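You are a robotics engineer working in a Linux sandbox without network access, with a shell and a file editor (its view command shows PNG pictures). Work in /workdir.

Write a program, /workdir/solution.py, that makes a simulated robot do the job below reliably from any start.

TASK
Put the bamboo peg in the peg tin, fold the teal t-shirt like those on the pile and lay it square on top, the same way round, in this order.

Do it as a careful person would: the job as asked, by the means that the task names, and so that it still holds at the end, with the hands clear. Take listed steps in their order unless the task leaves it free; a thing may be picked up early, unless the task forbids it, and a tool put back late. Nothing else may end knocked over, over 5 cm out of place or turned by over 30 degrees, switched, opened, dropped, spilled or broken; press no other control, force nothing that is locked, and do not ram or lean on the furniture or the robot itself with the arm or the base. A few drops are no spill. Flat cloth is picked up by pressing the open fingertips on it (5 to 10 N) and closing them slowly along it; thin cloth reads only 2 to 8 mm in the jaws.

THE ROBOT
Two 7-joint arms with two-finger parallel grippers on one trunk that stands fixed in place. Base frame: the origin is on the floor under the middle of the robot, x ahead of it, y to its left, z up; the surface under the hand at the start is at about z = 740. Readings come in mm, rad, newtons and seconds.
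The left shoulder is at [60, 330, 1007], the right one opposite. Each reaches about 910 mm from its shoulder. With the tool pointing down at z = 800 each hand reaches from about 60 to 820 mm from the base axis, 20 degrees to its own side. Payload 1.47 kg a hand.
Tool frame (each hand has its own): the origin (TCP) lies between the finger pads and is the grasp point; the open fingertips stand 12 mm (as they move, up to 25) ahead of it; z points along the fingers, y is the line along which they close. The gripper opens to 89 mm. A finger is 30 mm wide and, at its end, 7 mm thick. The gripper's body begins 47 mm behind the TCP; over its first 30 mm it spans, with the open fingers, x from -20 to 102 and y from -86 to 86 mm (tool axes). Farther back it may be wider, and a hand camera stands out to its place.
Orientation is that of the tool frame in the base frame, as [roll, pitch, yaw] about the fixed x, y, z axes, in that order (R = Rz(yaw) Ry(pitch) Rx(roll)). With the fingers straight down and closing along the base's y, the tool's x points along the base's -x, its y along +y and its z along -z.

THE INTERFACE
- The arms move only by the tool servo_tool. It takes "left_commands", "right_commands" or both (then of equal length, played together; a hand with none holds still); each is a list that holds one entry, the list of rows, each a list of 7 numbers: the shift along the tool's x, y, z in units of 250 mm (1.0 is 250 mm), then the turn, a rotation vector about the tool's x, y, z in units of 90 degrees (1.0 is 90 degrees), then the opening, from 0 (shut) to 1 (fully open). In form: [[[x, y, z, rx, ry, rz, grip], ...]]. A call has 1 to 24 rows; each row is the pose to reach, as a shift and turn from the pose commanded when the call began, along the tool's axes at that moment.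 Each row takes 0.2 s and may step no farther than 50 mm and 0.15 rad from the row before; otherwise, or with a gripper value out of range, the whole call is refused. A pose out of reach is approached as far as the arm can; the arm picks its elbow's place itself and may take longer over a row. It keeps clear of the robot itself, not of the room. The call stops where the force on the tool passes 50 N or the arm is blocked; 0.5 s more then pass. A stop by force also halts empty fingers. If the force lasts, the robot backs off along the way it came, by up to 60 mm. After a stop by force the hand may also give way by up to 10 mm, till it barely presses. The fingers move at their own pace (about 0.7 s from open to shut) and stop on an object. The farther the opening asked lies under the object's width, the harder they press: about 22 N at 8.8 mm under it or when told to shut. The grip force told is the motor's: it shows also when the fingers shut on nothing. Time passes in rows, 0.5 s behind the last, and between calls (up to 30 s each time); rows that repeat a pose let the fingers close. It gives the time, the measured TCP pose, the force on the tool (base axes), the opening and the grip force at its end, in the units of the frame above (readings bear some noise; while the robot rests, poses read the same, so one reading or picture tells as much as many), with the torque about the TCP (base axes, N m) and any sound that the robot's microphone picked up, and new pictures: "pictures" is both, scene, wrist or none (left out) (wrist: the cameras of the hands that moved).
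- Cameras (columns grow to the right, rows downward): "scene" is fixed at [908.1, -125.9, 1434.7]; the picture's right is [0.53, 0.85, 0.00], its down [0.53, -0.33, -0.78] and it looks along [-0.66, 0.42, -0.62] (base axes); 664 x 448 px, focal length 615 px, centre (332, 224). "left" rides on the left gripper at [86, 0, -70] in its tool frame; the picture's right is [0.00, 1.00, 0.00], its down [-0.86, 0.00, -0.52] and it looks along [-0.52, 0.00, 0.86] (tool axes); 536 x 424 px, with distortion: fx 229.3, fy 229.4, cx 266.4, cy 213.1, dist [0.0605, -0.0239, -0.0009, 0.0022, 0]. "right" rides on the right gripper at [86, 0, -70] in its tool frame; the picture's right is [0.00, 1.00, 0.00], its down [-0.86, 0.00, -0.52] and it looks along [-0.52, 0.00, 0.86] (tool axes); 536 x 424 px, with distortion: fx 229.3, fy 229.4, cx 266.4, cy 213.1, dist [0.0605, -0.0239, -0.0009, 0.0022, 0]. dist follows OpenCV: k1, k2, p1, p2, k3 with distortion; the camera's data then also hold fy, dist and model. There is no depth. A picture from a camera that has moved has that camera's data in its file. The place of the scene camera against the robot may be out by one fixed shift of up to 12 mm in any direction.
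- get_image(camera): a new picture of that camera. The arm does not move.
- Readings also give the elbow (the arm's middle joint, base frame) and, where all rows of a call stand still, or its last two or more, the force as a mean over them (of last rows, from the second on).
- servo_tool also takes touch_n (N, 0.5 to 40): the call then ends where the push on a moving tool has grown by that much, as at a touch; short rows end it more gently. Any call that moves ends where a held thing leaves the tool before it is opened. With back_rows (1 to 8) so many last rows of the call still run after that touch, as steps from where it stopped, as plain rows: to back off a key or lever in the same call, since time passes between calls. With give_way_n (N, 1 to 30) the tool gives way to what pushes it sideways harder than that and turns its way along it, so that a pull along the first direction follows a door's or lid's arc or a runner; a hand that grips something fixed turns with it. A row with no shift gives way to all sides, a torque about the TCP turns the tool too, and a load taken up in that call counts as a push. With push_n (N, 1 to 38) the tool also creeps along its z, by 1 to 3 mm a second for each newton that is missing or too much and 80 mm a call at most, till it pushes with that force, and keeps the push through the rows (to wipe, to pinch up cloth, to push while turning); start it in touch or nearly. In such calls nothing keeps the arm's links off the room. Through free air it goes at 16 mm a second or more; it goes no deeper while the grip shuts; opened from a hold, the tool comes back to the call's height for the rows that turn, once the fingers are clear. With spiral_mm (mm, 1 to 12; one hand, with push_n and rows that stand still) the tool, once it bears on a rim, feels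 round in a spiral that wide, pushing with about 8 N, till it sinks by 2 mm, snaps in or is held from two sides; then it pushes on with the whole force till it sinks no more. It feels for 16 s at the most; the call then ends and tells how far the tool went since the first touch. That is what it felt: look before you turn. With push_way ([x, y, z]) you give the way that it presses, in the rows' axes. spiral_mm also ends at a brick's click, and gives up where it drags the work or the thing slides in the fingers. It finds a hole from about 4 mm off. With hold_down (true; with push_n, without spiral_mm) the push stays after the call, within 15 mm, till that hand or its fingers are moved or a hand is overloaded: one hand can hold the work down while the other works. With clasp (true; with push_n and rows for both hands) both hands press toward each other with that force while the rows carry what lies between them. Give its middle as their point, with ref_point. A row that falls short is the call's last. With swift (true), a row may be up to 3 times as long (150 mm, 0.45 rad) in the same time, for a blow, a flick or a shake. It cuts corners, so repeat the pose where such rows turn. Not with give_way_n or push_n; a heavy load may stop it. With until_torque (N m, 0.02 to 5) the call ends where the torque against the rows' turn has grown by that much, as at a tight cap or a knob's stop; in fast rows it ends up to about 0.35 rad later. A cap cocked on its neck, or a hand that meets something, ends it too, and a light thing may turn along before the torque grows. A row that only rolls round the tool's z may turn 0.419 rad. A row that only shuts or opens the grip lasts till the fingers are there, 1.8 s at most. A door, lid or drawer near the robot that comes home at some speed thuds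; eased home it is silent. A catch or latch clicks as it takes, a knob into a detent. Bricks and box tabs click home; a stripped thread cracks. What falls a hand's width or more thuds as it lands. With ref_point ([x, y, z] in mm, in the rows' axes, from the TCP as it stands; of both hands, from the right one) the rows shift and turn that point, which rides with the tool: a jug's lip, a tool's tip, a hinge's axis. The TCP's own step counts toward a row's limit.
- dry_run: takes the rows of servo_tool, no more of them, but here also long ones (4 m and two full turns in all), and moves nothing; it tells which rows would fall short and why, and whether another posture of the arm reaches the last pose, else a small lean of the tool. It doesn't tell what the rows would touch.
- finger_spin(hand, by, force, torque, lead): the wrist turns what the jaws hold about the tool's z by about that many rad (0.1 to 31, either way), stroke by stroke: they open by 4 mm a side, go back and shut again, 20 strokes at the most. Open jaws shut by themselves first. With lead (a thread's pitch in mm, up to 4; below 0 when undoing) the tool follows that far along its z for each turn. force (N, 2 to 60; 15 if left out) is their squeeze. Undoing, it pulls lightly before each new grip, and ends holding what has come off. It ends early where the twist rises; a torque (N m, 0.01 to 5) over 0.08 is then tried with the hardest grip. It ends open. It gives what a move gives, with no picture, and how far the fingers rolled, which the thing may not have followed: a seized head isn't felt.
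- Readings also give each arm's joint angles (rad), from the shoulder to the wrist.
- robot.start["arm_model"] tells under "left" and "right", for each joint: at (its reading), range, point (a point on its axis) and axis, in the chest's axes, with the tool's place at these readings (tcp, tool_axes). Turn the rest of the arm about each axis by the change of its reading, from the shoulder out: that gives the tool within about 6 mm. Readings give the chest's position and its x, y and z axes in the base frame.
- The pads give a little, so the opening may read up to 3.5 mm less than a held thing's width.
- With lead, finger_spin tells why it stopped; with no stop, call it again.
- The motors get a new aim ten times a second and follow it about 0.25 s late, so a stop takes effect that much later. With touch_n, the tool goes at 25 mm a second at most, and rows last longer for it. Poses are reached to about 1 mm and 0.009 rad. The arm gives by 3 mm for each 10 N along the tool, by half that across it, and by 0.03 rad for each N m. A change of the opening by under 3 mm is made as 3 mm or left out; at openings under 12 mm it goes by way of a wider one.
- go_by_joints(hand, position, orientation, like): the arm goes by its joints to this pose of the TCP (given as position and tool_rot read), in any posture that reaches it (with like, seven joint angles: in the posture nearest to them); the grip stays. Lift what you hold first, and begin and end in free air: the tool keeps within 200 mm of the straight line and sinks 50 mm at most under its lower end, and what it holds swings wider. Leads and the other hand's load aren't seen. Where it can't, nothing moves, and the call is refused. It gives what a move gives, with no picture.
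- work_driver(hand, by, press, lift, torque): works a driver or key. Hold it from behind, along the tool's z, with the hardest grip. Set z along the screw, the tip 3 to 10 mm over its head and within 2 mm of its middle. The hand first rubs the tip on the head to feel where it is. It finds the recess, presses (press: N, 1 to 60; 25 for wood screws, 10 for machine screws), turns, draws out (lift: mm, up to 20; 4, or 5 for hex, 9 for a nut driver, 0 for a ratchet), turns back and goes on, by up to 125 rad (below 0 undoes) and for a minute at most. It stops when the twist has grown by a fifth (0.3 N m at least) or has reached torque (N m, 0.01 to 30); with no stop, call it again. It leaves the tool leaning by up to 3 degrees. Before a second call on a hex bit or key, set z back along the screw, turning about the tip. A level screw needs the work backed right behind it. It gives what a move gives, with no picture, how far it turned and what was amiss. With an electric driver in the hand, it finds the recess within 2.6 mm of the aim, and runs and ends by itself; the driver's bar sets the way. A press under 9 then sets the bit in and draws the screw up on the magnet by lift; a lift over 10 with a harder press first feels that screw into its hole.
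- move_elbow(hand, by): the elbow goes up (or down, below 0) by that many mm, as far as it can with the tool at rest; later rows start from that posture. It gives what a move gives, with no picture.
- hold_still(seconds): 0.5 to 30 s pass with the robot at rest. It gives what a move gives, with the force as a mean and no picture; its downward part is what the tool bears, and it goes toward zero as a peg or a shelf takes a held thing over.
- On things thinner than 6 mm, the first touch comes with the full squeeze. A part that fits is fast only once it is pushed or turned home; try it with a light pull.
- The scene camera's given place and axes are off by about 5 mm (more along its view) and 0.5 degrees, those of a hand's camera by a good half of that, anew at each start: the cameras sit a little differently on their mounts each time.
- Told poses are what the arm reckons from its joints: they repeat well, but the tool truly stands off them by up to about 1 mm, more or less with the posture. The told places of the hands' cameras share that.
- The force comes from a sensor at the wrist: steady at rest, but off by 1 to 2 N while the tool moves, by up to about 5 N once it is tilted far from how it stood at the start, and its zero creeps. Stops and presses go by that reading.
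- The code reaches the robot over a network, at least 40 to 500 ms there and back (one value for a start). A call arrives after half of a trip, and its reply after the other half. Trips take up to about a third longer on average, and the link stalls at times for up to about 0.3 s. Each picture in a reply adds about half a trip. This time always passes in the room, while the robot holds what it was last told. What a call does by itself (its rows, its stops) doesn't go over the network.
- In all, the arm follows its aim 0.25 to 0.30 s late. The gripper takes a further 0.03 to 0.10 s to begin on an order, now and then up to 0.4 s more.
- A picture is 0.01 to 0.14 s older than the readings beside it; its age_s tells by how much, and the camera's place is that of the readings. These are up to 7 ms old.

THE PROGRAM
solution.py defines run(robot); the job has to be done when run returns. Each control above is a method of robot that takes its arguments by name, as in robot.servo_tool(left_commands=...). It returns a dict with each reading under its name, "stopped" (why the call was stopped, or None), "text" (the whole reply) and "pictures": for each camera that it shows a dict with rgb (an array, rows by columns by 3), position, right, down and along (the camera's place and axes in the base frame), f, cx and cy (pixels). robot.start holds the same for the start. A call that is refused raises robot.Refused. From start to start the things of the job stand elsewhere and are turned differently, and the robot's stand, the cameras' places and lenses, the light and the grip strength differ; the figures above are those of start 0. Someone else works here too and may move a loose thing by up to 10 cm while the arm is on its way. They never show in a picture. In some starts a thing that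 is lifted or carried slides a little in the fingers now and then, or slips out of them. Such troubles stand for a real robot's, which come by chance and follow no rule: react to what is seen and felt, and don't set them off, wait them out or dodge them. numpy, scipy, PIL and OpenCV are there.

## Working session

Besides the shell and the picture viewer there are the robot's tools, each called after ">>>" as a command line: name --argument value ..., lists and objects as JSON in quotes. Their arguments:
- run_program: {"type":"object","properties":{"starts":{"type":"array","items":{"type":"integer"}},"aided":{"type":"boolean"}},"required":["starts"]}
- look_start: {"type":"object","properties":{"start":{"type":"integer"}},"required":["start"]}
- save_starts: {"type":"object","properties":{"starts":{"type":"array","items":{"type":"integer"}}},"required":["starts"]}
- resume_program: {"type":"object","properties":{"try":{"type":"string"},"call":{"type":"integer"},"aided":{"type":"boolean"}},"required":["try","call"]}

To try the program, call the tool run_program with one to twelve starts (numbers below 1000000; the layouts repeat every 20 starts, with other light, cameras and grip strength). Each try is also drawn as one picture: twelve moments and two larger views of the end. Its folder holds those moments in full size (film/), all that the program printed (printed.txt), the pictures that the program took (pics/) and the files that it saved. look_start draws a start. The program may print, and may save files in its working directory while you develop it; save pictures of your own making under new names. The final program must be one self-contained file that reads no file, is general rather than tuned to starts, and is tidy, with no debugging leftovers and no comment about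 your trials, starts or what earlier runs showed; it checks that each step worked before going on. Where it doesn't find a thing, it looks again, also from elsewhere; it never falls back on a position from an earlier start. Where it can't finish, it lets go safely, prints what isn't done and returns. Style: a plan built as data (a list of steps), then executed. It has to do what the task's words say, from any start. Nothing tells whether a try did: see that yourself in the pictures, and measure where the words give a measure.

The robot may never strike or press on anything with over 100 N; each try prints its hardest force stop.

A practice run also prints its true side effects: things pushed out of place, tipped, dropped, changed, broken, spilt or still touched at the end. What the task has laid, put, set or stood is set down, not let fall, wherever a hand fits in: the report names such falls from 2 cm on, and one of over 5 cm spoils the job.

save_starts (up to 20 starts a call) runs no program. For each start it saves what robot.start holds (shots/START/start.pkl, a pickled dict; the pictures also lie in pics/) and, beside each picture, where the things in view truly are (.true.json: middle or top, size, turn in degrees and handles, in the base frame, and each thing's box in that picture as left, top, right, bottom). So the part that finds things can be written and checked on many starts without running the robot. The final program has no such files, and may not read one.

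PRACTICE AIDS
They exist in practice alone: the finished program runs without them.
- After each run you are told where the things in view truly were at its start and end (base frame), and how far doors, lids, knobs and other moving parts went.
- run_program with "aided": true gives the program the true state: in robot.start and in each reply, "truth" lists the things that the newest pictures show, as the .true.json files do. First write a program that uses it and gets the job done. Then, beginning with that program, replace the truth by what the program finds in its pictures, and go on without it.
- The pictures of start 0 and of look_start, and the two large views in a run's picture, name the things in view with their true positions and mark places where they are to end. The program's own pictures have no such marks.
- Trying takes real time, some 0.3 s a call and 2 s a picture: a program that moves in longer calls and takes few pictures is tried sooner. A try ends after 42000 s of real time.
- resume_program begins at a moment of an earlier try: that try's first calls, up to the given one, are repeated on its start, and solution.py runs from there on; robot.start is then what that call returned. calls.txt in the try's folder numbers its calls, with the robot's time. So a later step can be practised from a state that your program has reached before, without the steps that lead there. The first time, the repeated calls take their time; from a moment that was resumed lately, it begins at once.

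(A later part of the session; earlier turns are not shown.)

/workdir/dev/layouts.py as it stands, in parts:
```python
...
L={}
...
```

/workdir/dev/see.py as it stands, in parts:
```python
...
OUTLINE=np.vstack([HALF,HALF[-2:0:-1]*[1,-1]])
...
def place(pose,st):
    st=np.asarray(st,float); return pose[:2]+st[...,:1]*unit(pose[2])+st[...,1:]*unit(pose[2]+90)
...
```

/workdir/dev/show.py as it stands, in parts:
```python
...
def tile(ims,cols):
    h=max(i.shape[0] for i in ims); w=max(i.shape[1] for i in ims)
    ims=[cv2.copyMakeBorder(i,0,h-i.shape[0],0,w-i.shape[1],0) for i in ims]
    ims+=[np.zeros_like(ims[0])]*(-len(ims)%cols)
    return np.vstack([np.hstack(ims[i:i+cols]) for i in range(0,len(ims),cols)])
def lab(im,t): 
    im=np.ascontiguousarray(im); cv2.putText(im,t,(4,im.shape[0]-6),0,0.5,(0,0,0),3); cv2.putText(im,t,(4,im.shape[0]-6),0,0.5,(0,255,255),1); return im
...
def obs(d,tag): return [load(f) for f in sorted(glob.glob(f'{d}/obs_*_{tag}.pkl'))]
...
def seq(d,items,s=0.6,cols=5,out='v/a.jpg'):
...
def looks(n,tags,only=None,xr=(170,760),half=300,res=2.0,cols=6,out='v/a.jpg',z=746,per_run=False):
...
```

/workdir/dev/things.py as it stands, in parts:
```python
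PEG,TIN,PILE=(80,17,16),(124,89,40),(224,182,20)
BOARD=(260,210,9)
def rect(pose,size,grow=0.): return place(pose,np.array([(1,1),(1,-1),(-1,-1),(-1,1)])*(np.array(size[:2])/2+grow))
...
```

View /workdir/v/a.jpg

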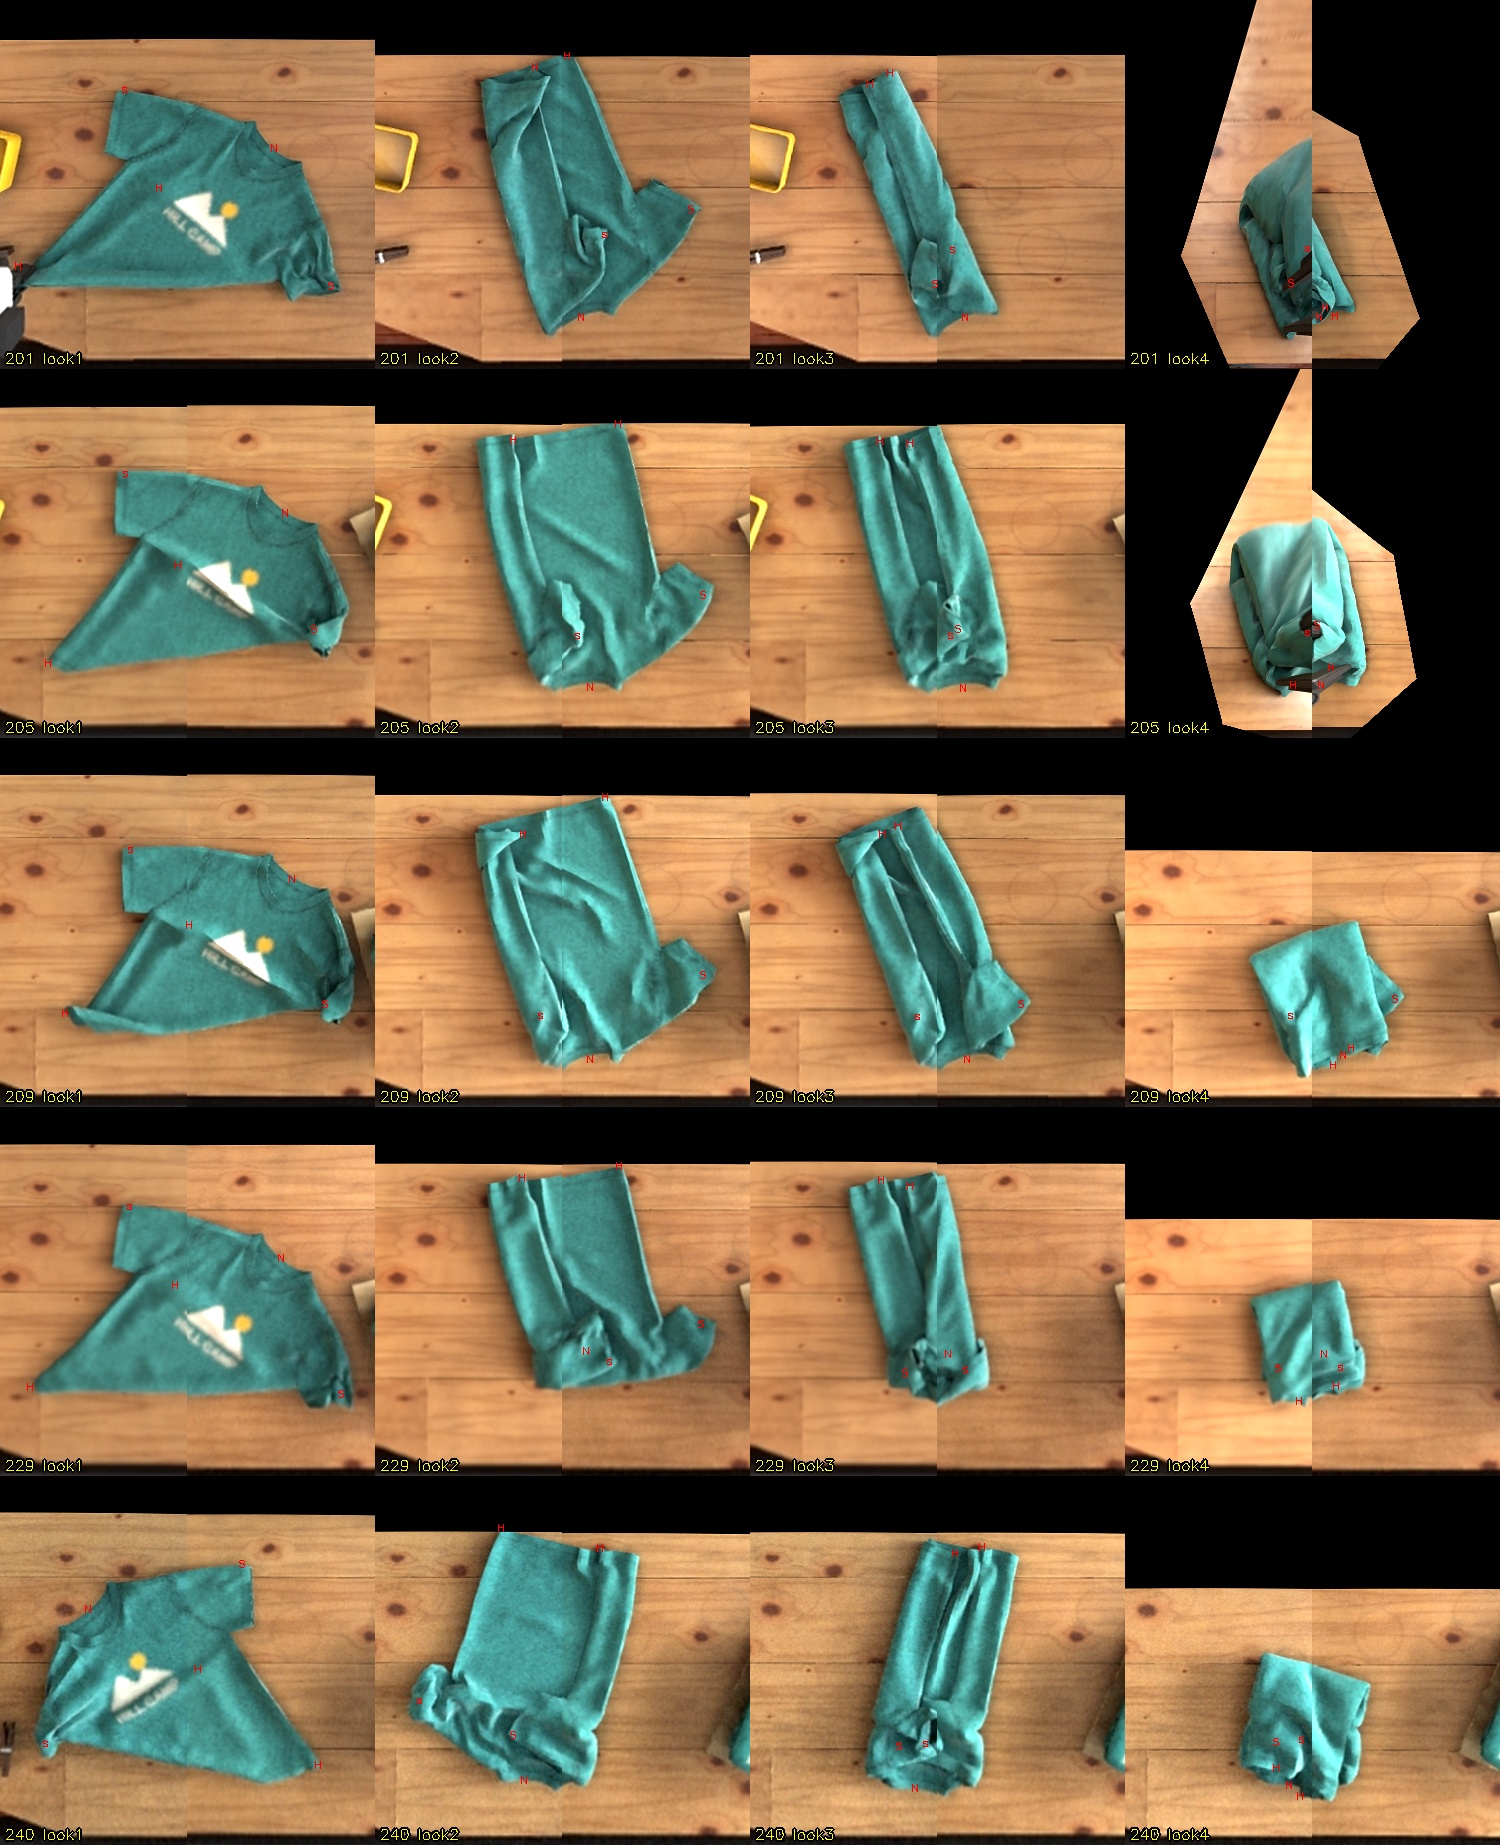

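```bash
cd /workdir; python3 -c "
import sys; sys.path.insert(0,'dev')
from show import *
looks(8,['look1','look2'],only=[200,220,225,236,249,245,216],per_run=True,cols=4,res=1.6,out='v/a.jpg')
ims=[]
for s in (240,205,209,229):
    ims+=seq(f'runs/008_start{s}',[('packet_close','scene'),('packetup','scene'),('place','scene'),('final','right left')],s=.66,out=None)
cv2.imwrite('v/b.jpg',tile(ims,5))
"
```

```text
(no output)
```

View /workdir/v/a.jpg

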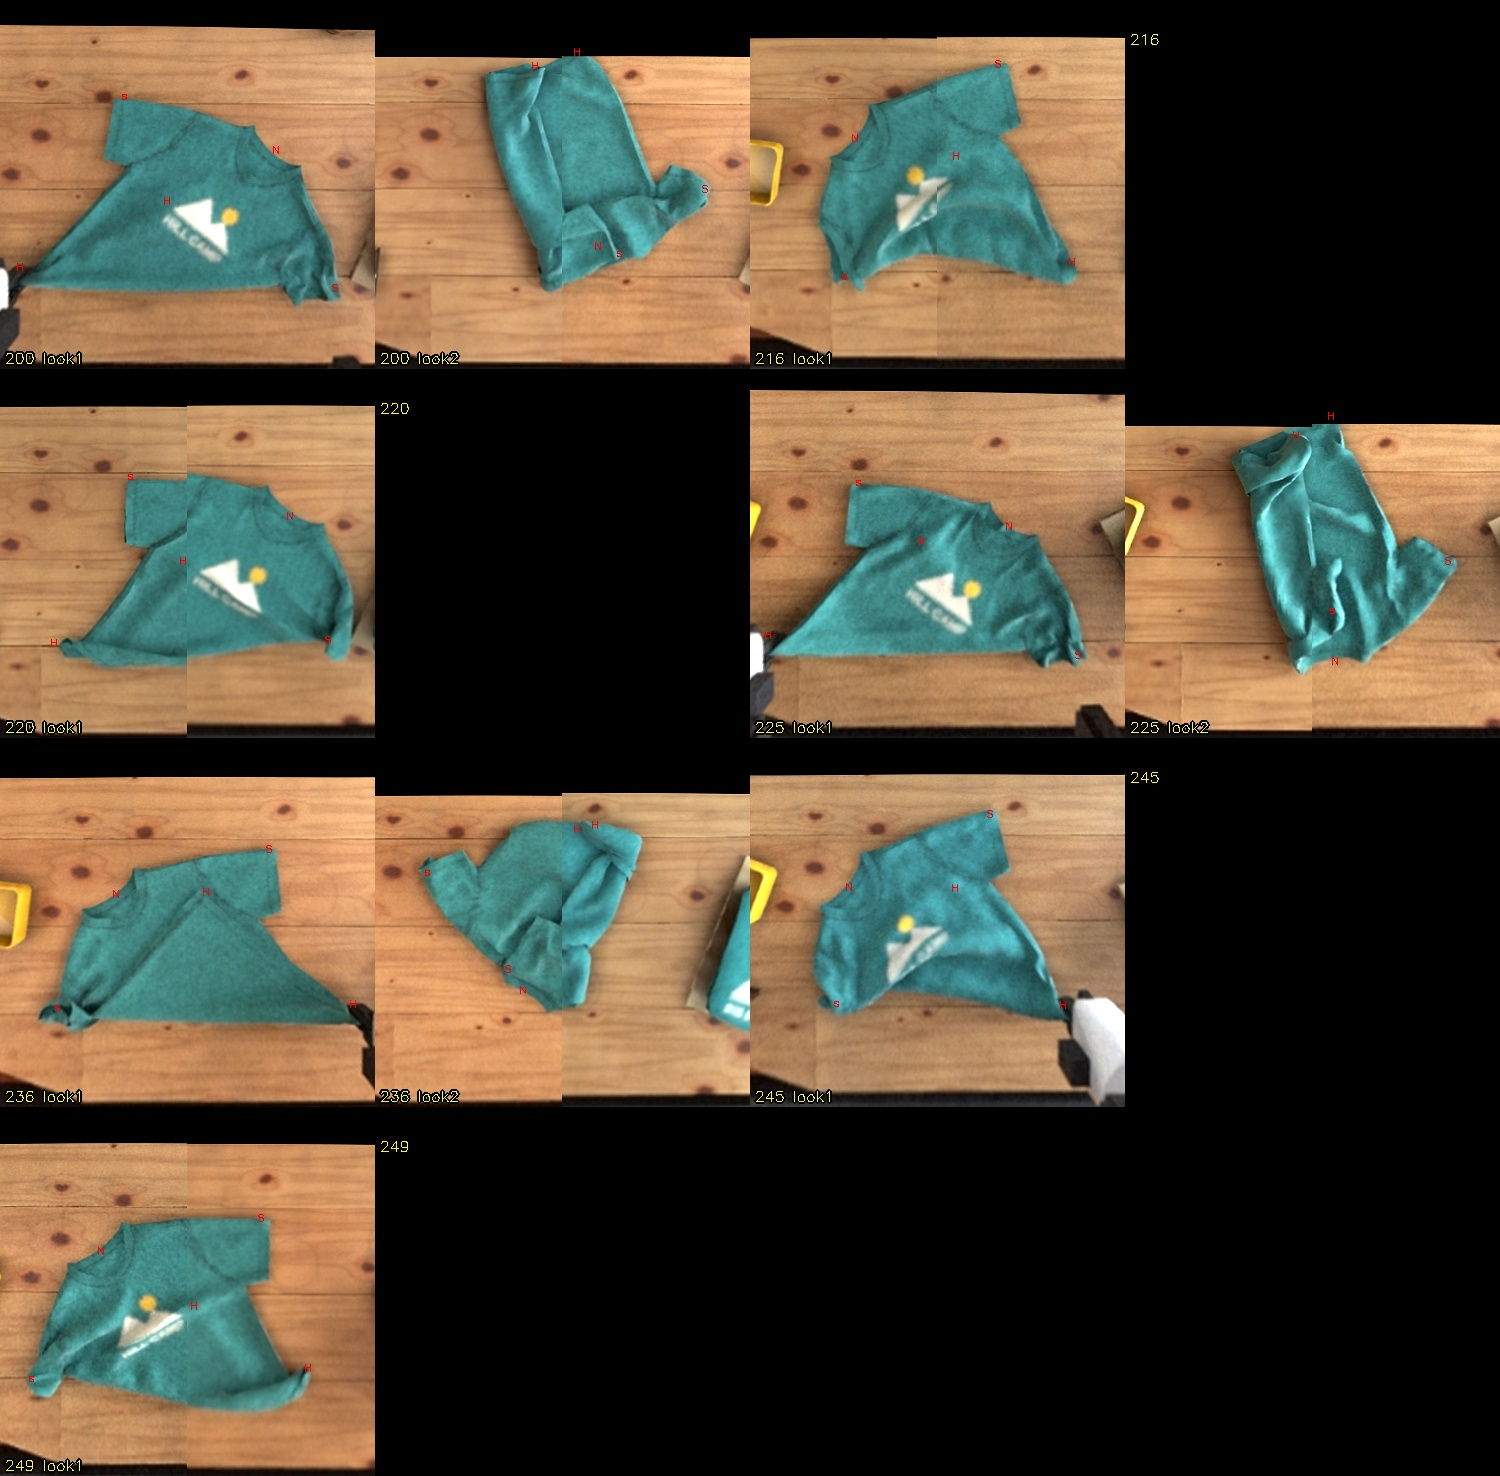

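View /workdir/v/b.jpg

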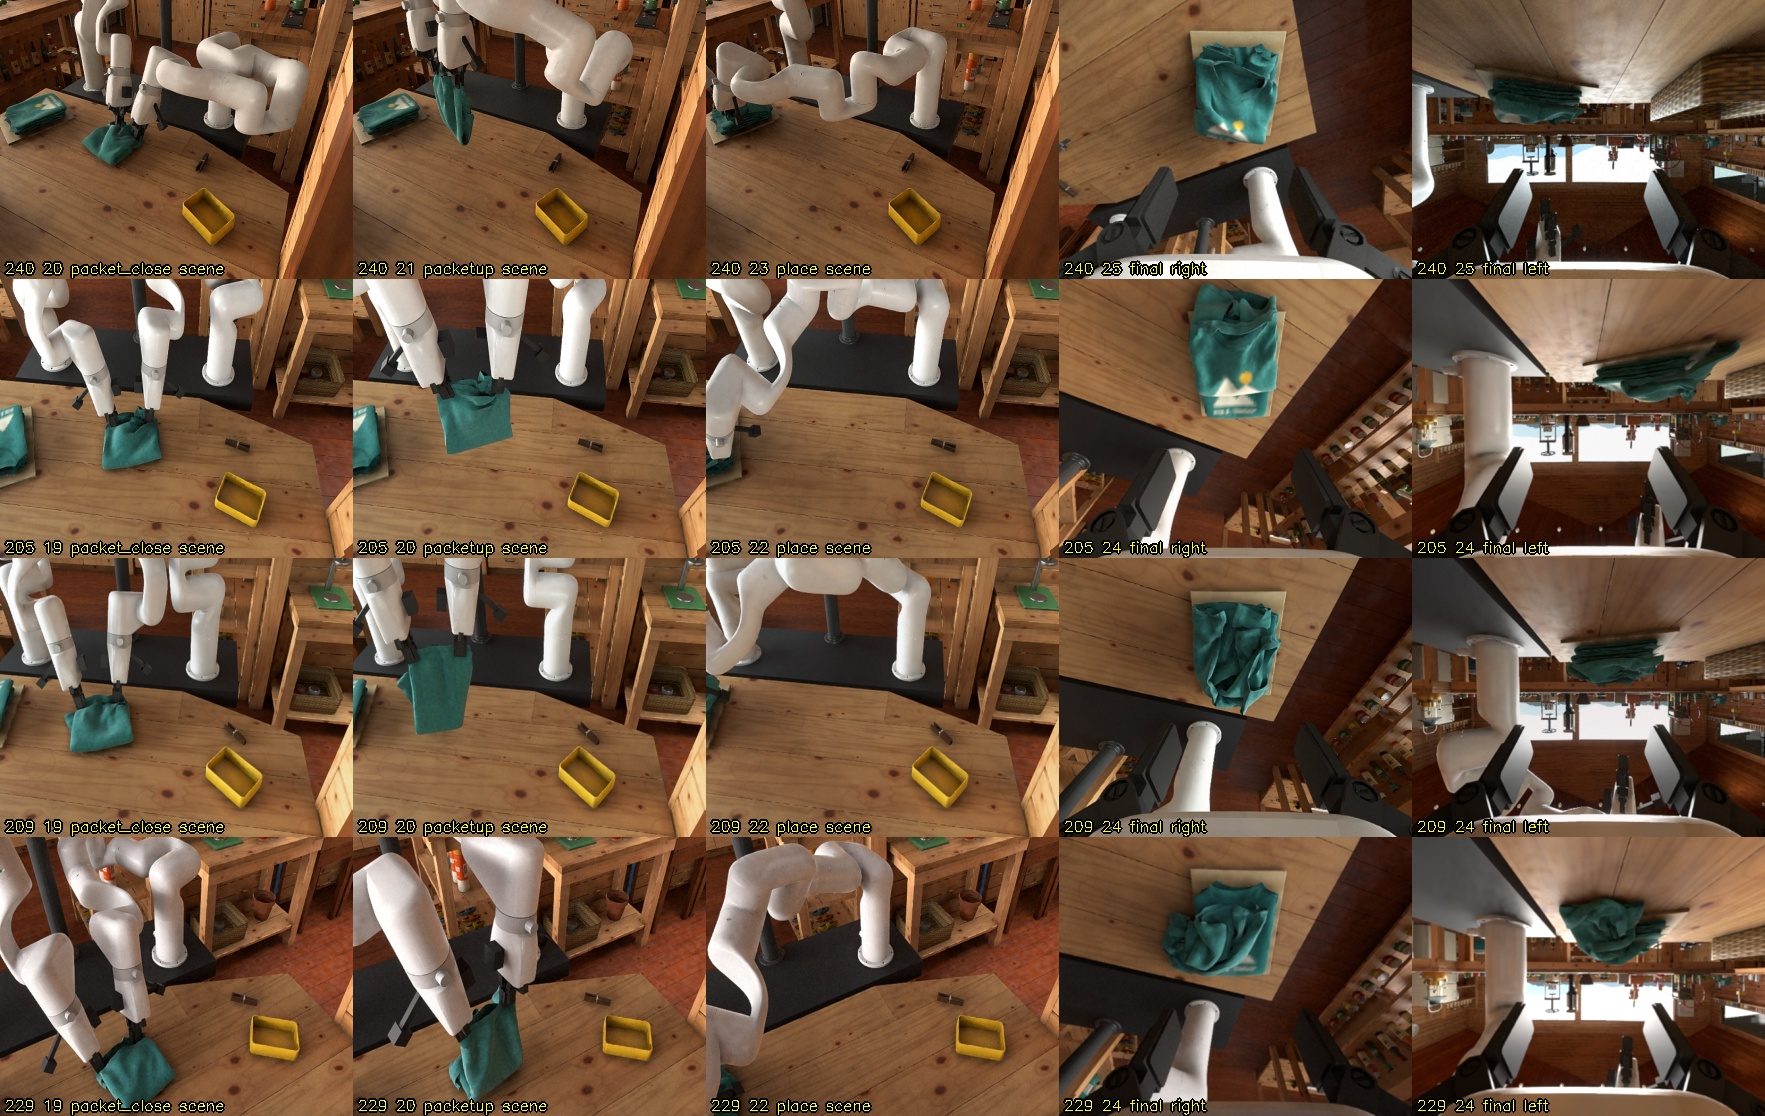

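```bash
cd /workdir; python3 -c "
import sys; sys.path.insert(0,'dev')
from show import *
ims=[]
for s in (201,205,209,240,229):
    ims+=seq(f'runs/008_start{s}',[('sideup','scene'),('sidelay','scene'),('flap1','scene'),('look2','scene'),('look3','scene')],s=.72,out=None)
cv2.imwrite('v/b.jpg',tile(ims,5))
o=obs('runs/008_start240','final')[0]
for t in o['truth']: print(t)
"
```

```text
{'name': 'bamboo peg', 'centre': [325.0, 359.0, 748.0], 'size': [80.0, 18.0, 16.0], 'yaw': 177.0, 'tilt': 0, 'foot_top_z': [740.0, 756.0]}
{'name': 'peg tin', 'top': [519.0, 447.0, 744.0], 'size': [114.0, 80.0], 'yaw': -115.0}
{'name': 'teal t-shirt', 'centre': [381.0, -363.0, 805.0], 'corners': [[359.0, -243.0, 792.0], [258.0, -399.0, 798.0], [440.0, -490.0, 799.0], [516.0, -361.0, 805.0]], 'top_z': 838.0, 'own_corners': [[479.0, -400.0, 820.0], [463.0, -453.0, 816.0], [397.0, -334.0, 817.0], [387.0, -372.0, 805.0]], 'lies_open': 0.27, 'neck': [456.0, -413.0, 823.0]}
{'name': 'folded teal t-shirt', 'centre': [388.0, -375.0, 780.0], 'size': [189.0, 229.0, 21.0], 'yaw': -113.0, 'tilt': 0, 'foot_top_z': [770.0, 791.0]}
{'name': 'folded teal t-shirt', 'centre': [393.0, -381.0, 759.0], 'size': [189.0, 229.0, 21.0], 'yaw': -116.0, 'tilt': 0, 'foot_top_z': [747.0, 771.0]}
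{'name': 'shirt board', 'centre': [393.0, -381.0, 744.0], 'size': [210.0, 260.0, 9.0], 'yaw': -115.0, 'tilt': 0, 'foot_top_z': [740.0, 749.0]}
{'name': 'washing basket', 'centre': [833.0, -327.0, 780.0], 'size': [300.0, 216.0, 80.0], 'yaw': -84.0, 'tilt': 0, 'foot_top_z': [740.0, 820.0]}
```

View /workdir/v/b.jpg

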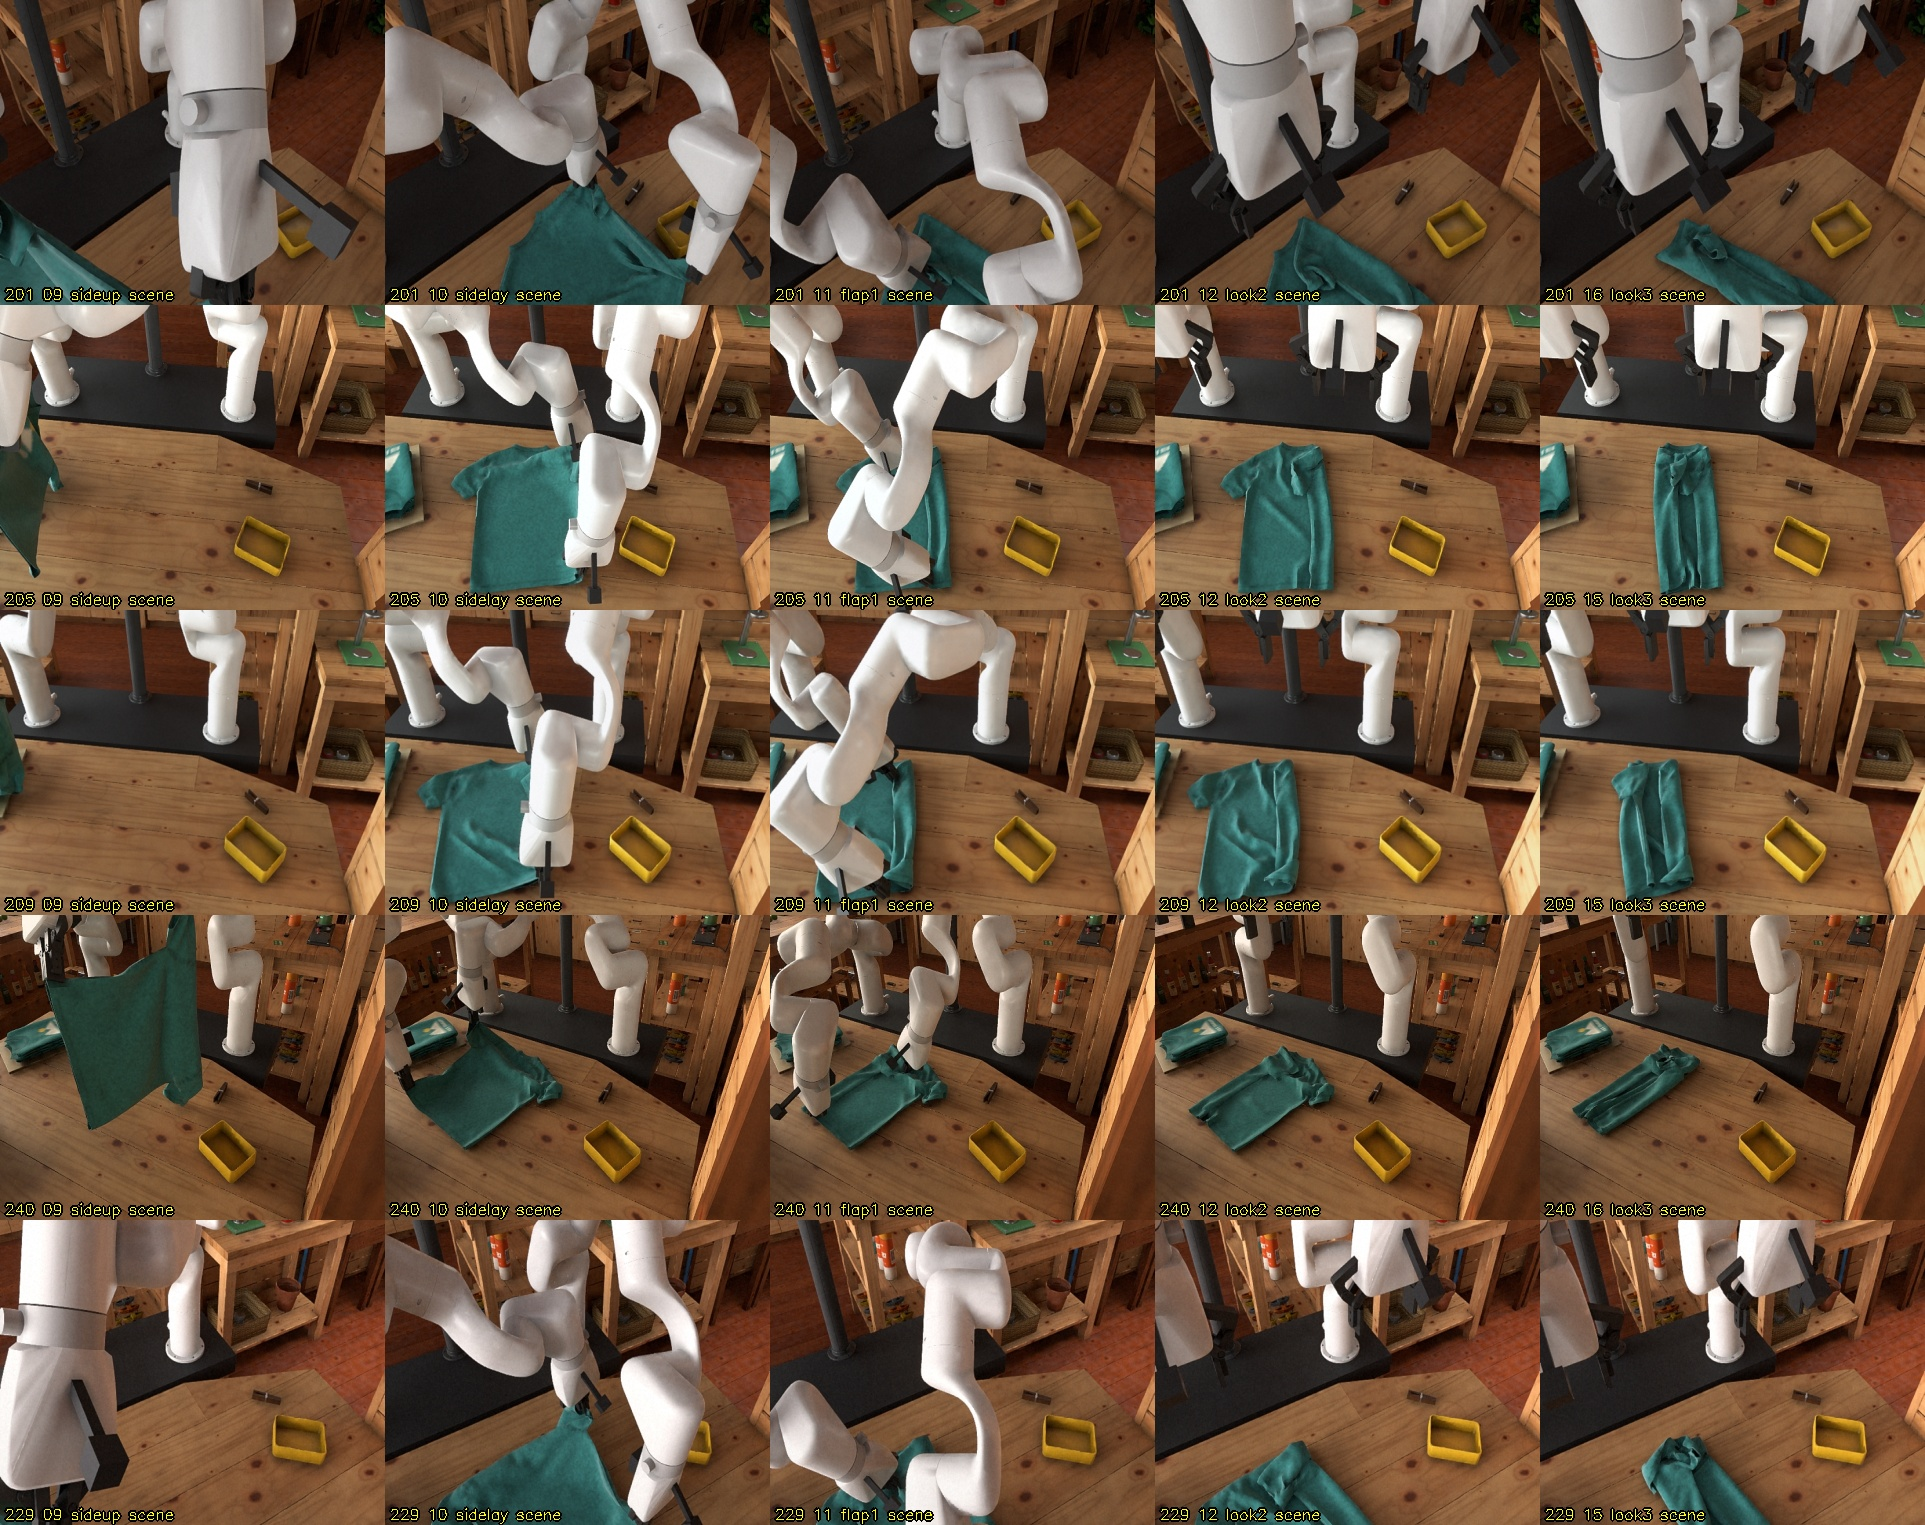

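```bash
cd /workdir; cat dev/layouts.py; cat dev/fake.py; cat dev/e4.py; for s in 201 205 209 229 225; do grep -A1 -E "look2|look3|look4" runs/008_start$s/log.txt | grep -E "obs" | cut -c1-200;  grep -E "profile|pose" runs/008_start$s/log.txt; done
```

```text
import json,glob,pickle,numpy as np
L={}
def take(s,things):
    for t in things or []:
        if 'centre' not in t: continue
        k=t['name']
        if k.startswith('folded'):
            if t['centre'][2]>770: L.setdefault(s,{}).setdefault('pile',np.array([*t['centre'][:2],t['yaw']+90]))
        if k=='peg tin': L.setdefault(s,{}).setdefault('tin',np.array([*t['centre'][:2],t['yaw']]))
for s in range(20):
    for f in glob.glob(f'/workdir/shots/{s}/**/*.true.json',recursive=True): take(s,json.load(open(f))['things'])
for f in glob.glob('/workdir/runs/0*/obs_000_survey.pkl'):
    take(int(f.split('start')[1].split('/')[0])%20,pickle.load(open(f,'rb')).get('truth'))
"""Kinematic stand-in for the robot: catches crashes, too-long rows and joint limits."""
import sys,os,json,pickle,copy,runpy,numpy as np
sys.path.insert(0,'/workdir/dev')
from kin import *
class Refused(Exception): pass
class Fake:
    Refused=Refused
    def __init__(s,n,start=None):
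        s.start=start or pickle.load(open(f'/workdir/shots/{n%20}/start.pkl','rb'))
        if 'truth' not in s.start:
            s.start['truth']=sum((json.load(open(f'/workdir/shots/{n%20}/pics/000_{c}.true.json'))['things'] for c in('scene','left','right')),[])
        s.K={h:Kin(h) for h in HANDS}; s.q={h:np.array(s.start[h+'_joint angles']) for h in HANDS}
        s.p={h:np.array(s.start[h+'_position']) for h in HANDS}; s.R={h:Rot.from_euler('xyz',s.start[h+'_tool_rot']).as_matrix() for h in HANDS}
        s.g={h:s.start[h+'_grip_width'] for h in HANDS}; s.t=0; s.n=0
    def reply(s,pics=None,stop=None):
        o={k:v for k,v in s.start.items() if k!='pictures'}; o['time']=s.t; o['stopped']=stop; o['text']=''; o['pictures']=s.start['pictures'] if pics else {}
        for h in HANDS:
            o[h+'_position']=list(s.p[h]); o[h+'_tool_rot']=list(Rot.from_matrix(s.R[h]).as_euler('xyz')); o[h+'_grip_width']=max(s.g[h],4.); o[h+'_joint angles']=list(s.q[h])
        return o
    def servo_tool(s,left_commands=None,right_commands=None,pictures=None,swift=False,touch_n=None,**kw):
        s.n+=1; stop=None; N=0; s.track={h:[] for h in HANDS}
        for h,c in (('left',left_commands),('right',right_commands)):
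            if c is None: continue
            rows=np.array(c[0]); assert 1<=len(rows)<=24; N=len(rows)
            p0,R0=s.p[h],s.R[h]; k=3 if swift else 1; warned=False
            for i,r in enumerate(rows):
                p=p0+R0@r[:3]*250; R=R0@Rot.from_rotvec(r[3:6]*np.pi/2).as_matrix()
                v=Rot.from_matrix(s.R[h].T@R).as_rotvec(); lim=0.419 if np.linalg.norm(v[:2])<1e-3 else 0.15*k
                if np.linalg.norm(p-s.p[h])>50*k or np.linalg.norm(v)>lim or not 0<=r[6]<=1: raise Refused(f'call {s.n} row {i+1} {h} {np.linalg.norm(p-s.p[h])} {v}')
                if touch_n and p[2]<764: stop='touch'; break
                q=s.q[h]; K=s.K[h]
                p1,R1,P,A=K.fk(q); J=np.vstack([np.cross(A,p1-P).T/300,A.T]); nul=np.linalg.svd(J)[2][-1]
                gr=-np.array([0,0,1,0,0.3,0,0])*q-((q-K.rng.mean(1))/(np.ptp(K.rng,axis=1)/2))**7*2
                q,ok=K.ik(p,R,q+nul*np.clip(nul@gr*0.2,-.05,.05))
                if not ok and not warned: print(f'!! call {s.n} row {i+1} {h} unreachable',np.round(p),np.round(q,2),file=sys.stderr); warned=True
                s.q[h]=q; s.p[h]=p; s.R[h]=R; s.g[h]=r[6]*88.8; s.track[h].append(q)
        s.t+=N*.2+.7; s.clearance()
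        return s.reply(pictures,stop)
    def clearance(s):
        T=s.track; n=max(len(T[h]) for h in HANDS); worst=(1e9,)
        for i in range(n):
            pts={}
            for h in HANDS:
                q=T[h][min(i,len(T[h])-1)] if T[h] else s.q[h]; p,R,P,A=s.K[h].fk(q); sh=np.array([60,330*(1 if h=='left' else -1),1007.]); wr=p-211*R[:,2]
                ch=[sh,P[3],wr,p-80*R[:,2]]; pts[h]=np.vstack([np.linspace(a,b,8) for a,b in zip(ch,ch[1:])])
            D=np.linalg.norm(pts['left'][:,None]-pts['right'][None],axis=2); worst=min(worst,(round(D.min()),i,*np.unravel_index(D.argmin(),D.shape)))
        if worst[0]<140: print('   close call',s.n,[int(x) for x in worst],np.round(s.p['left']),np.round(s.p['right']),file=sys.stderr)
    def go_by_joints(s,hand,position,orientation,like=None):
        R=Rot.from_euler('xyz',orientation).as_matrix(); q,ok=s.K[hand].ik(np.array(position),R,like if like is not None else s.q[hand],200)
        if not ok: print('!! go_by_joints unreachable',hand,position,file=sys.stderr)
        s.q[hand]=q; s.p[hand]=np.array(position); s.R[hand]=R; s.t+=3; s.n+=1; return s.reply()
    def get_image(s,camera): s.t+=.3; return s.reply(True)
    def hold_still(s,seconds): s.t+=seconds; return s.reply()
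if __name__=='__main__':
    import io,contextlib
    for n in map(int,sys.argv[1:]):
        d=f'/tmp/fake/000_start{n}'; os.makedirs(d,exist_ok=True); os.chdir(d)
        import glob; src=[x for x in glob.glob('/workdir/runs/00[56]_start*') if int(x.split('start')[1])%20==n%20]
        f=Fake(n); o=pickle.load(open(sorted(src)[-1]+'/obs_000_survey.pkl','rb')); f.start['pictures']={**f.start['pictures'],**o['pictures']}; f.start['pictures']={k:f.start['pictures'][k] for k in ('left','right','scene')}; print('start',n,file=sys.stderr)
        with contextlib.redirect_stdout(io.StringIO()): runpy.run_path('/workdir/solution.py')['run'](f)
        print('   time',round(f.t),'calls',f.n,file=sys.stderr)
SHOULDER={'left':np.array([60.,330.]),'right':np.array([60.,-330.])}
def heading(h,xy): d=np.asarray(xy[:2])-SHOULDER[h]; return np.degrees(np.arctan2(d[1],d[0]))
def by_joints(b,h,q):
    p,R=frame(q); psi=heading(h,q); k=1 if h=='left' else -1
    like=[-k*np.radians(psi),0.1,0,1.8,0,1.3,k*np.radians(q[3]+180-psi)]
    b.last=b.r.go_by_joints(hand=h,position=list(map(float,p)),orientation=list(map(float,Rot.from_matrix(R).as_euler('xyz'))),like=list(map(float,like)))
    b.q[h]=mod(q,g=b.q[h][6]); b.sync(h); b.say('joints'); log('      q',b.last[h+'_joint angles'])
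def pics(b): return [p for c,p in b.last['pictures'].items() if c!='scene']
def truth(b,*names):
    for n in names:
        t=b.things.get(n)
        if t: log('      TRUE',n,t['centre'],t['yaw'])
def peg_step(b,peg,tin):
    for attempt in range(4):
        for i in range(4):
            yaw=wrap(peg[2],heading('left',peg)-180,180)
            b.move(left=P((*peg[:2],870),yaw,g=.6),tag='overpeg',pictures='wrist'); new=find_peg(pics(b)); truth(b,'bamboo peg')
            if new is None: return False
            near=np.linalg.norm(new[:2]-peg[:2])<15; peg=new
            if near: break
        yaw=wrap(peg[2],yaw,180); q=P((*peg[:2],743),yaw,g=.6)
        b.move(left=[mod(q,z=790),q],tag='down'); b.move(left=mod(q,g=0),hold=1,tag='shut')
        b.move(left=mod(q,g=0,z=793),tag='up')
        if b.last['left_grip_width']>8: break
    yaw=wrap(tin[2],heading('left',tin)-180,180)
    b.move(left=P((*tin[:2],793),yaw),tag='overtin',pictures='wrist'); pic=pics(b)[0]
    log('      check',fit_box(pic,yellow_mask(pic['rgb']),tin,TIN)); truth(b,'peg tin')
    b.move(left=P((*tin[:2],757),yaw),tag='low'); b.move(left=P((*tin[:2],744),yaw),touch_n=4,speed=4,tag='touch')
    q=b.q['left']; b.move(left=[mod(q,g=.34),mod(q,g=.34),mod(q,g=.34,z=800),mod(q,g=1,z=900)],tag='intin',pictures='wrist')
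    find_peg(pics(b),TABLE+16); truth(b,'bamboo peg')
def run(robot):
    np.set_printoptions(precision=1,suppress=True); b=Bot(robot)
    by_joints(b,'left',P((470,330,1170),-180)); by_joints(b,'right',P((470,-230,1170),-180))
    b.move(left=mod(b.q['left'],g=1),right=mod(b.q['right'],g=1),tag='survey',pictures='wrist'); V=pics(b)
    peg,tin,pile=find_peg(V),find_tin(V),find_pile(V); truth(b,'bamboo peg','peg tin','pile')
    if peg is not None and tin is not None: peg_step(b,peg,tin)
    if pile is not None:
        b.move(right=P((*(pile[:2]-unit(pile[2])*30),990),-180+pile[2],g=1),tag='pile',pictures='wrist'); find_pile(pics(b)); truth(b,'pile','pile0','shirt board')
      obs 12 own [[654, 81, 759], [672, 30, 742], [427, -169, 746], [386, -31, 745]] neck [253.0, 8.0, 742.0] open 0.59 top 777.0
      obs 16 own [[644, 117, 754], [627, 149, 768], [307, 44, 768], [363, 15, 772]] neck [253.0, -3.0, 742.0] open 0.33 top 790.0
profile s 5.0 435.0 [(50, -94, 79), (120, -186, 86), (190, -174, 92), (260, -99, 96), (330, -87, 97), (400, -73, 89)]
pose [200.7   6.5  21.2] planned [235.7  -4.5  12. ]
profile s 35.0 458.0 [(50, -81, 35), (120, -76, 38), (190, -75, 34), (260, -78, 36), (330, -78, 34), (400, -72, 38)]
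profile s 35.0 286.0 [(50, -88, -31), (120, -82, 39), (190, -77, 36), (260, -81, 22)]
      obs 12 own [[648, 134, 752], [673, -35, 742], [400, -171, 756], [336, 30, 747]] neck [252.0, 11.0, 742.0] open 0.7 top 791.0
      obs 15 own [[646, 148, 752], [643, 99, 752], [345, 22, 774], [336, 34, 744]] neck [251.0, 15.0, 742.0] open 0.49 top 795.0
      obs 18 own [[255, 58, 783], [284, -3, 768], [351, 19, 766], [340, 34, 744]] neck [256.0, 13.0, 742.0] open 0.26 top 792.0
profile s 12.0 441.0 [(50, -135, 78), (120, -224, 89), (190, -148, 96), (260, -144, 101), (330, -145, 101), (400, -143, 95)]
pose [224.4  21.7  12.9] planned [235.7  11.7  12. ]
profile s 23.0 447.0 [(50, -89, 68), (120, -95, 81), (190, -96, 83), (260, -90, 84), (330, -84, 86), (400, -74, 86)]
profile s 30.0 291.0 [(50, -94, 72), (120, -99, 87), (190, -101, 91), (260, -90, 78)]
      obs 12 own [[607, 107, 749], [666, -25, 742], [382, -181, 751], [317, 77, 745]] neck [248.0, 0.0, 742.0] open 0.67 top 780.0
      obs 15 own [[608, 134, 756], [620, 108, 756], [335, -88, 749], [316, 77, 745]] neck [248.0, -2.0, 742.0] open 0.47 top 780.0
      obs 18 own [[238, 10, 742], [265, -19, 748], [344, -88, 748], [318, 78, 744]] neck [253.0, -5.0, 742.0] open 0.26 top 787.0
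profile s 8.0 417.0 [(50, -146, 80), (120, -215, 86), (190, -137, 94), (260, -129, 101), (330, -121, 100), (400, -111, 98)]
pose [206.6  -1.2  17.7] planned [235.7   0.7  12. ]
profile s 34.0 444.0 [(50, -84, 57), (120, -120, 66), (190, -92, 66), (260, -93, 68), (330, -85, 70), (400, -73, 77)]
profile s 36.0 247.0 [(50, -96, 58), (120, -126, 67), (190, -104, 75)]
      obs 12 own [[647, 111, 746], [667, -44, 742], [413, -176, 753], [354, -30, 762]] neck [370.0, 9.0, 743.0] open 0.55 top 785.0
      obs 15 own [[644, 136, 746], [634, 91, 749], [336, 98, 772], [342, 0, 759]] neck [365.0, 29.0, 746.0] open 0.36 top 794.0
      obs 18 own [[290, 68, 774], [314, 9, 773], [343, 102, 767], [345, 1, 755]] neck [366.0, 28.0, 743.0] open 0.19 top 796.0
profile s 71.0 428.0 [(120, -229, 66), (190, -147, 71), (260, -139, 78), (330, -140, 81), (400, -138, 80)]
pose [212.2  15.2  12.7] planned [235.7   2.7  12. ]
profile s 79.0 449.0 [(120, -78, 73), (190, -69, 74), (260, -71, 79), (330, -75, 80), (400, -76, 81)]
profile s 85.0 264.0 [(120, -80, 76), (190, -74, 73), (260, -69, 76)]
      obs 12 own [[655, 85, 746], [685, 29, 742], [453, -159, 753], [375, 25, 745]] neck [294.0, 23.0, 742.0] open 0.56 top 791.0
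profile s 49.0 437.0 [(50, -56, 49), (120, -175, 65), (190, -211, 77), (260, -131, 80), (330, -110, 77), (400, -87, 86)]
pose [214.2 -35.7  27.7] planned [235.7  14.3  12. ]
```

```bash
cd /workdir; cat > /tmp/lay.py <<'E'
import sys; sys.path.insert(0,'/workdir/dev')
exec(open('/workdir/dev/lib1.py').read()+open('/workdir/dev/see.py').read()+open('/workdir/dev/things.py').read()+open('/workdir/dev/common.py').read())
from layouts import L
from show import tile,lab
def px(p): p=np.asarray(p,float); return np.round(np.c_[(640-p[:,1])/3.6,(950-p[:,0])/3.6]).astype(np.int32)
ims=[]
for i in range(20):
    im=np.full((225,356,3),230,'u1'); l=L[i]
    cv2.polylines(im,[px(rect(np.array(l['pile']),BOARD))],True,(0,120,0),2); cv2.polylines(im,[px(rect(np.array(l['tin']),TIN))],True,(0,160,220),2)
    for y in range(-600,601,100): cv2.line(im,*px([(150,y),(950,y)]).tolist(),(200,200,200) if y else (120,120,120),1)
    for x in range(200,901,100): cv2.line(im,*px([(x,-640),(x,640)]).tolist(),(200,200,200),1)
    cv2.polylines(im,[px(place(np.array([230,(l['pile'][1]+l['tin'][1])/2+30,0]),OUTLINE))],True,(200,100,0),1)
    ims.append(lab(im,str(i))); print(i,{k:np.round(v).tolist() for k,v in l.items()})
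cv2.imwrite('/workdir/v/a.jpg',tile(ims,4))
E
python3 /tmp/lay.py
```

```text
0 {'tin': [519.0, 447.0, -115.0], 'pile': [388.0, -375.0, -23.0]}Traceback (most recent call last):
  File "/tmp/lay.py", line 9, in <module>
    cv2.polylines(im,[px(rect(np.array(l['pile']),BOARD))],True,(0,120,0),2); cv2.polylines(im,[px(rect(np.array(l['tin']),TIN))],True,(0,160,220),2)
                                       ~^^^^^^^^
KeyError: 'pile'
```

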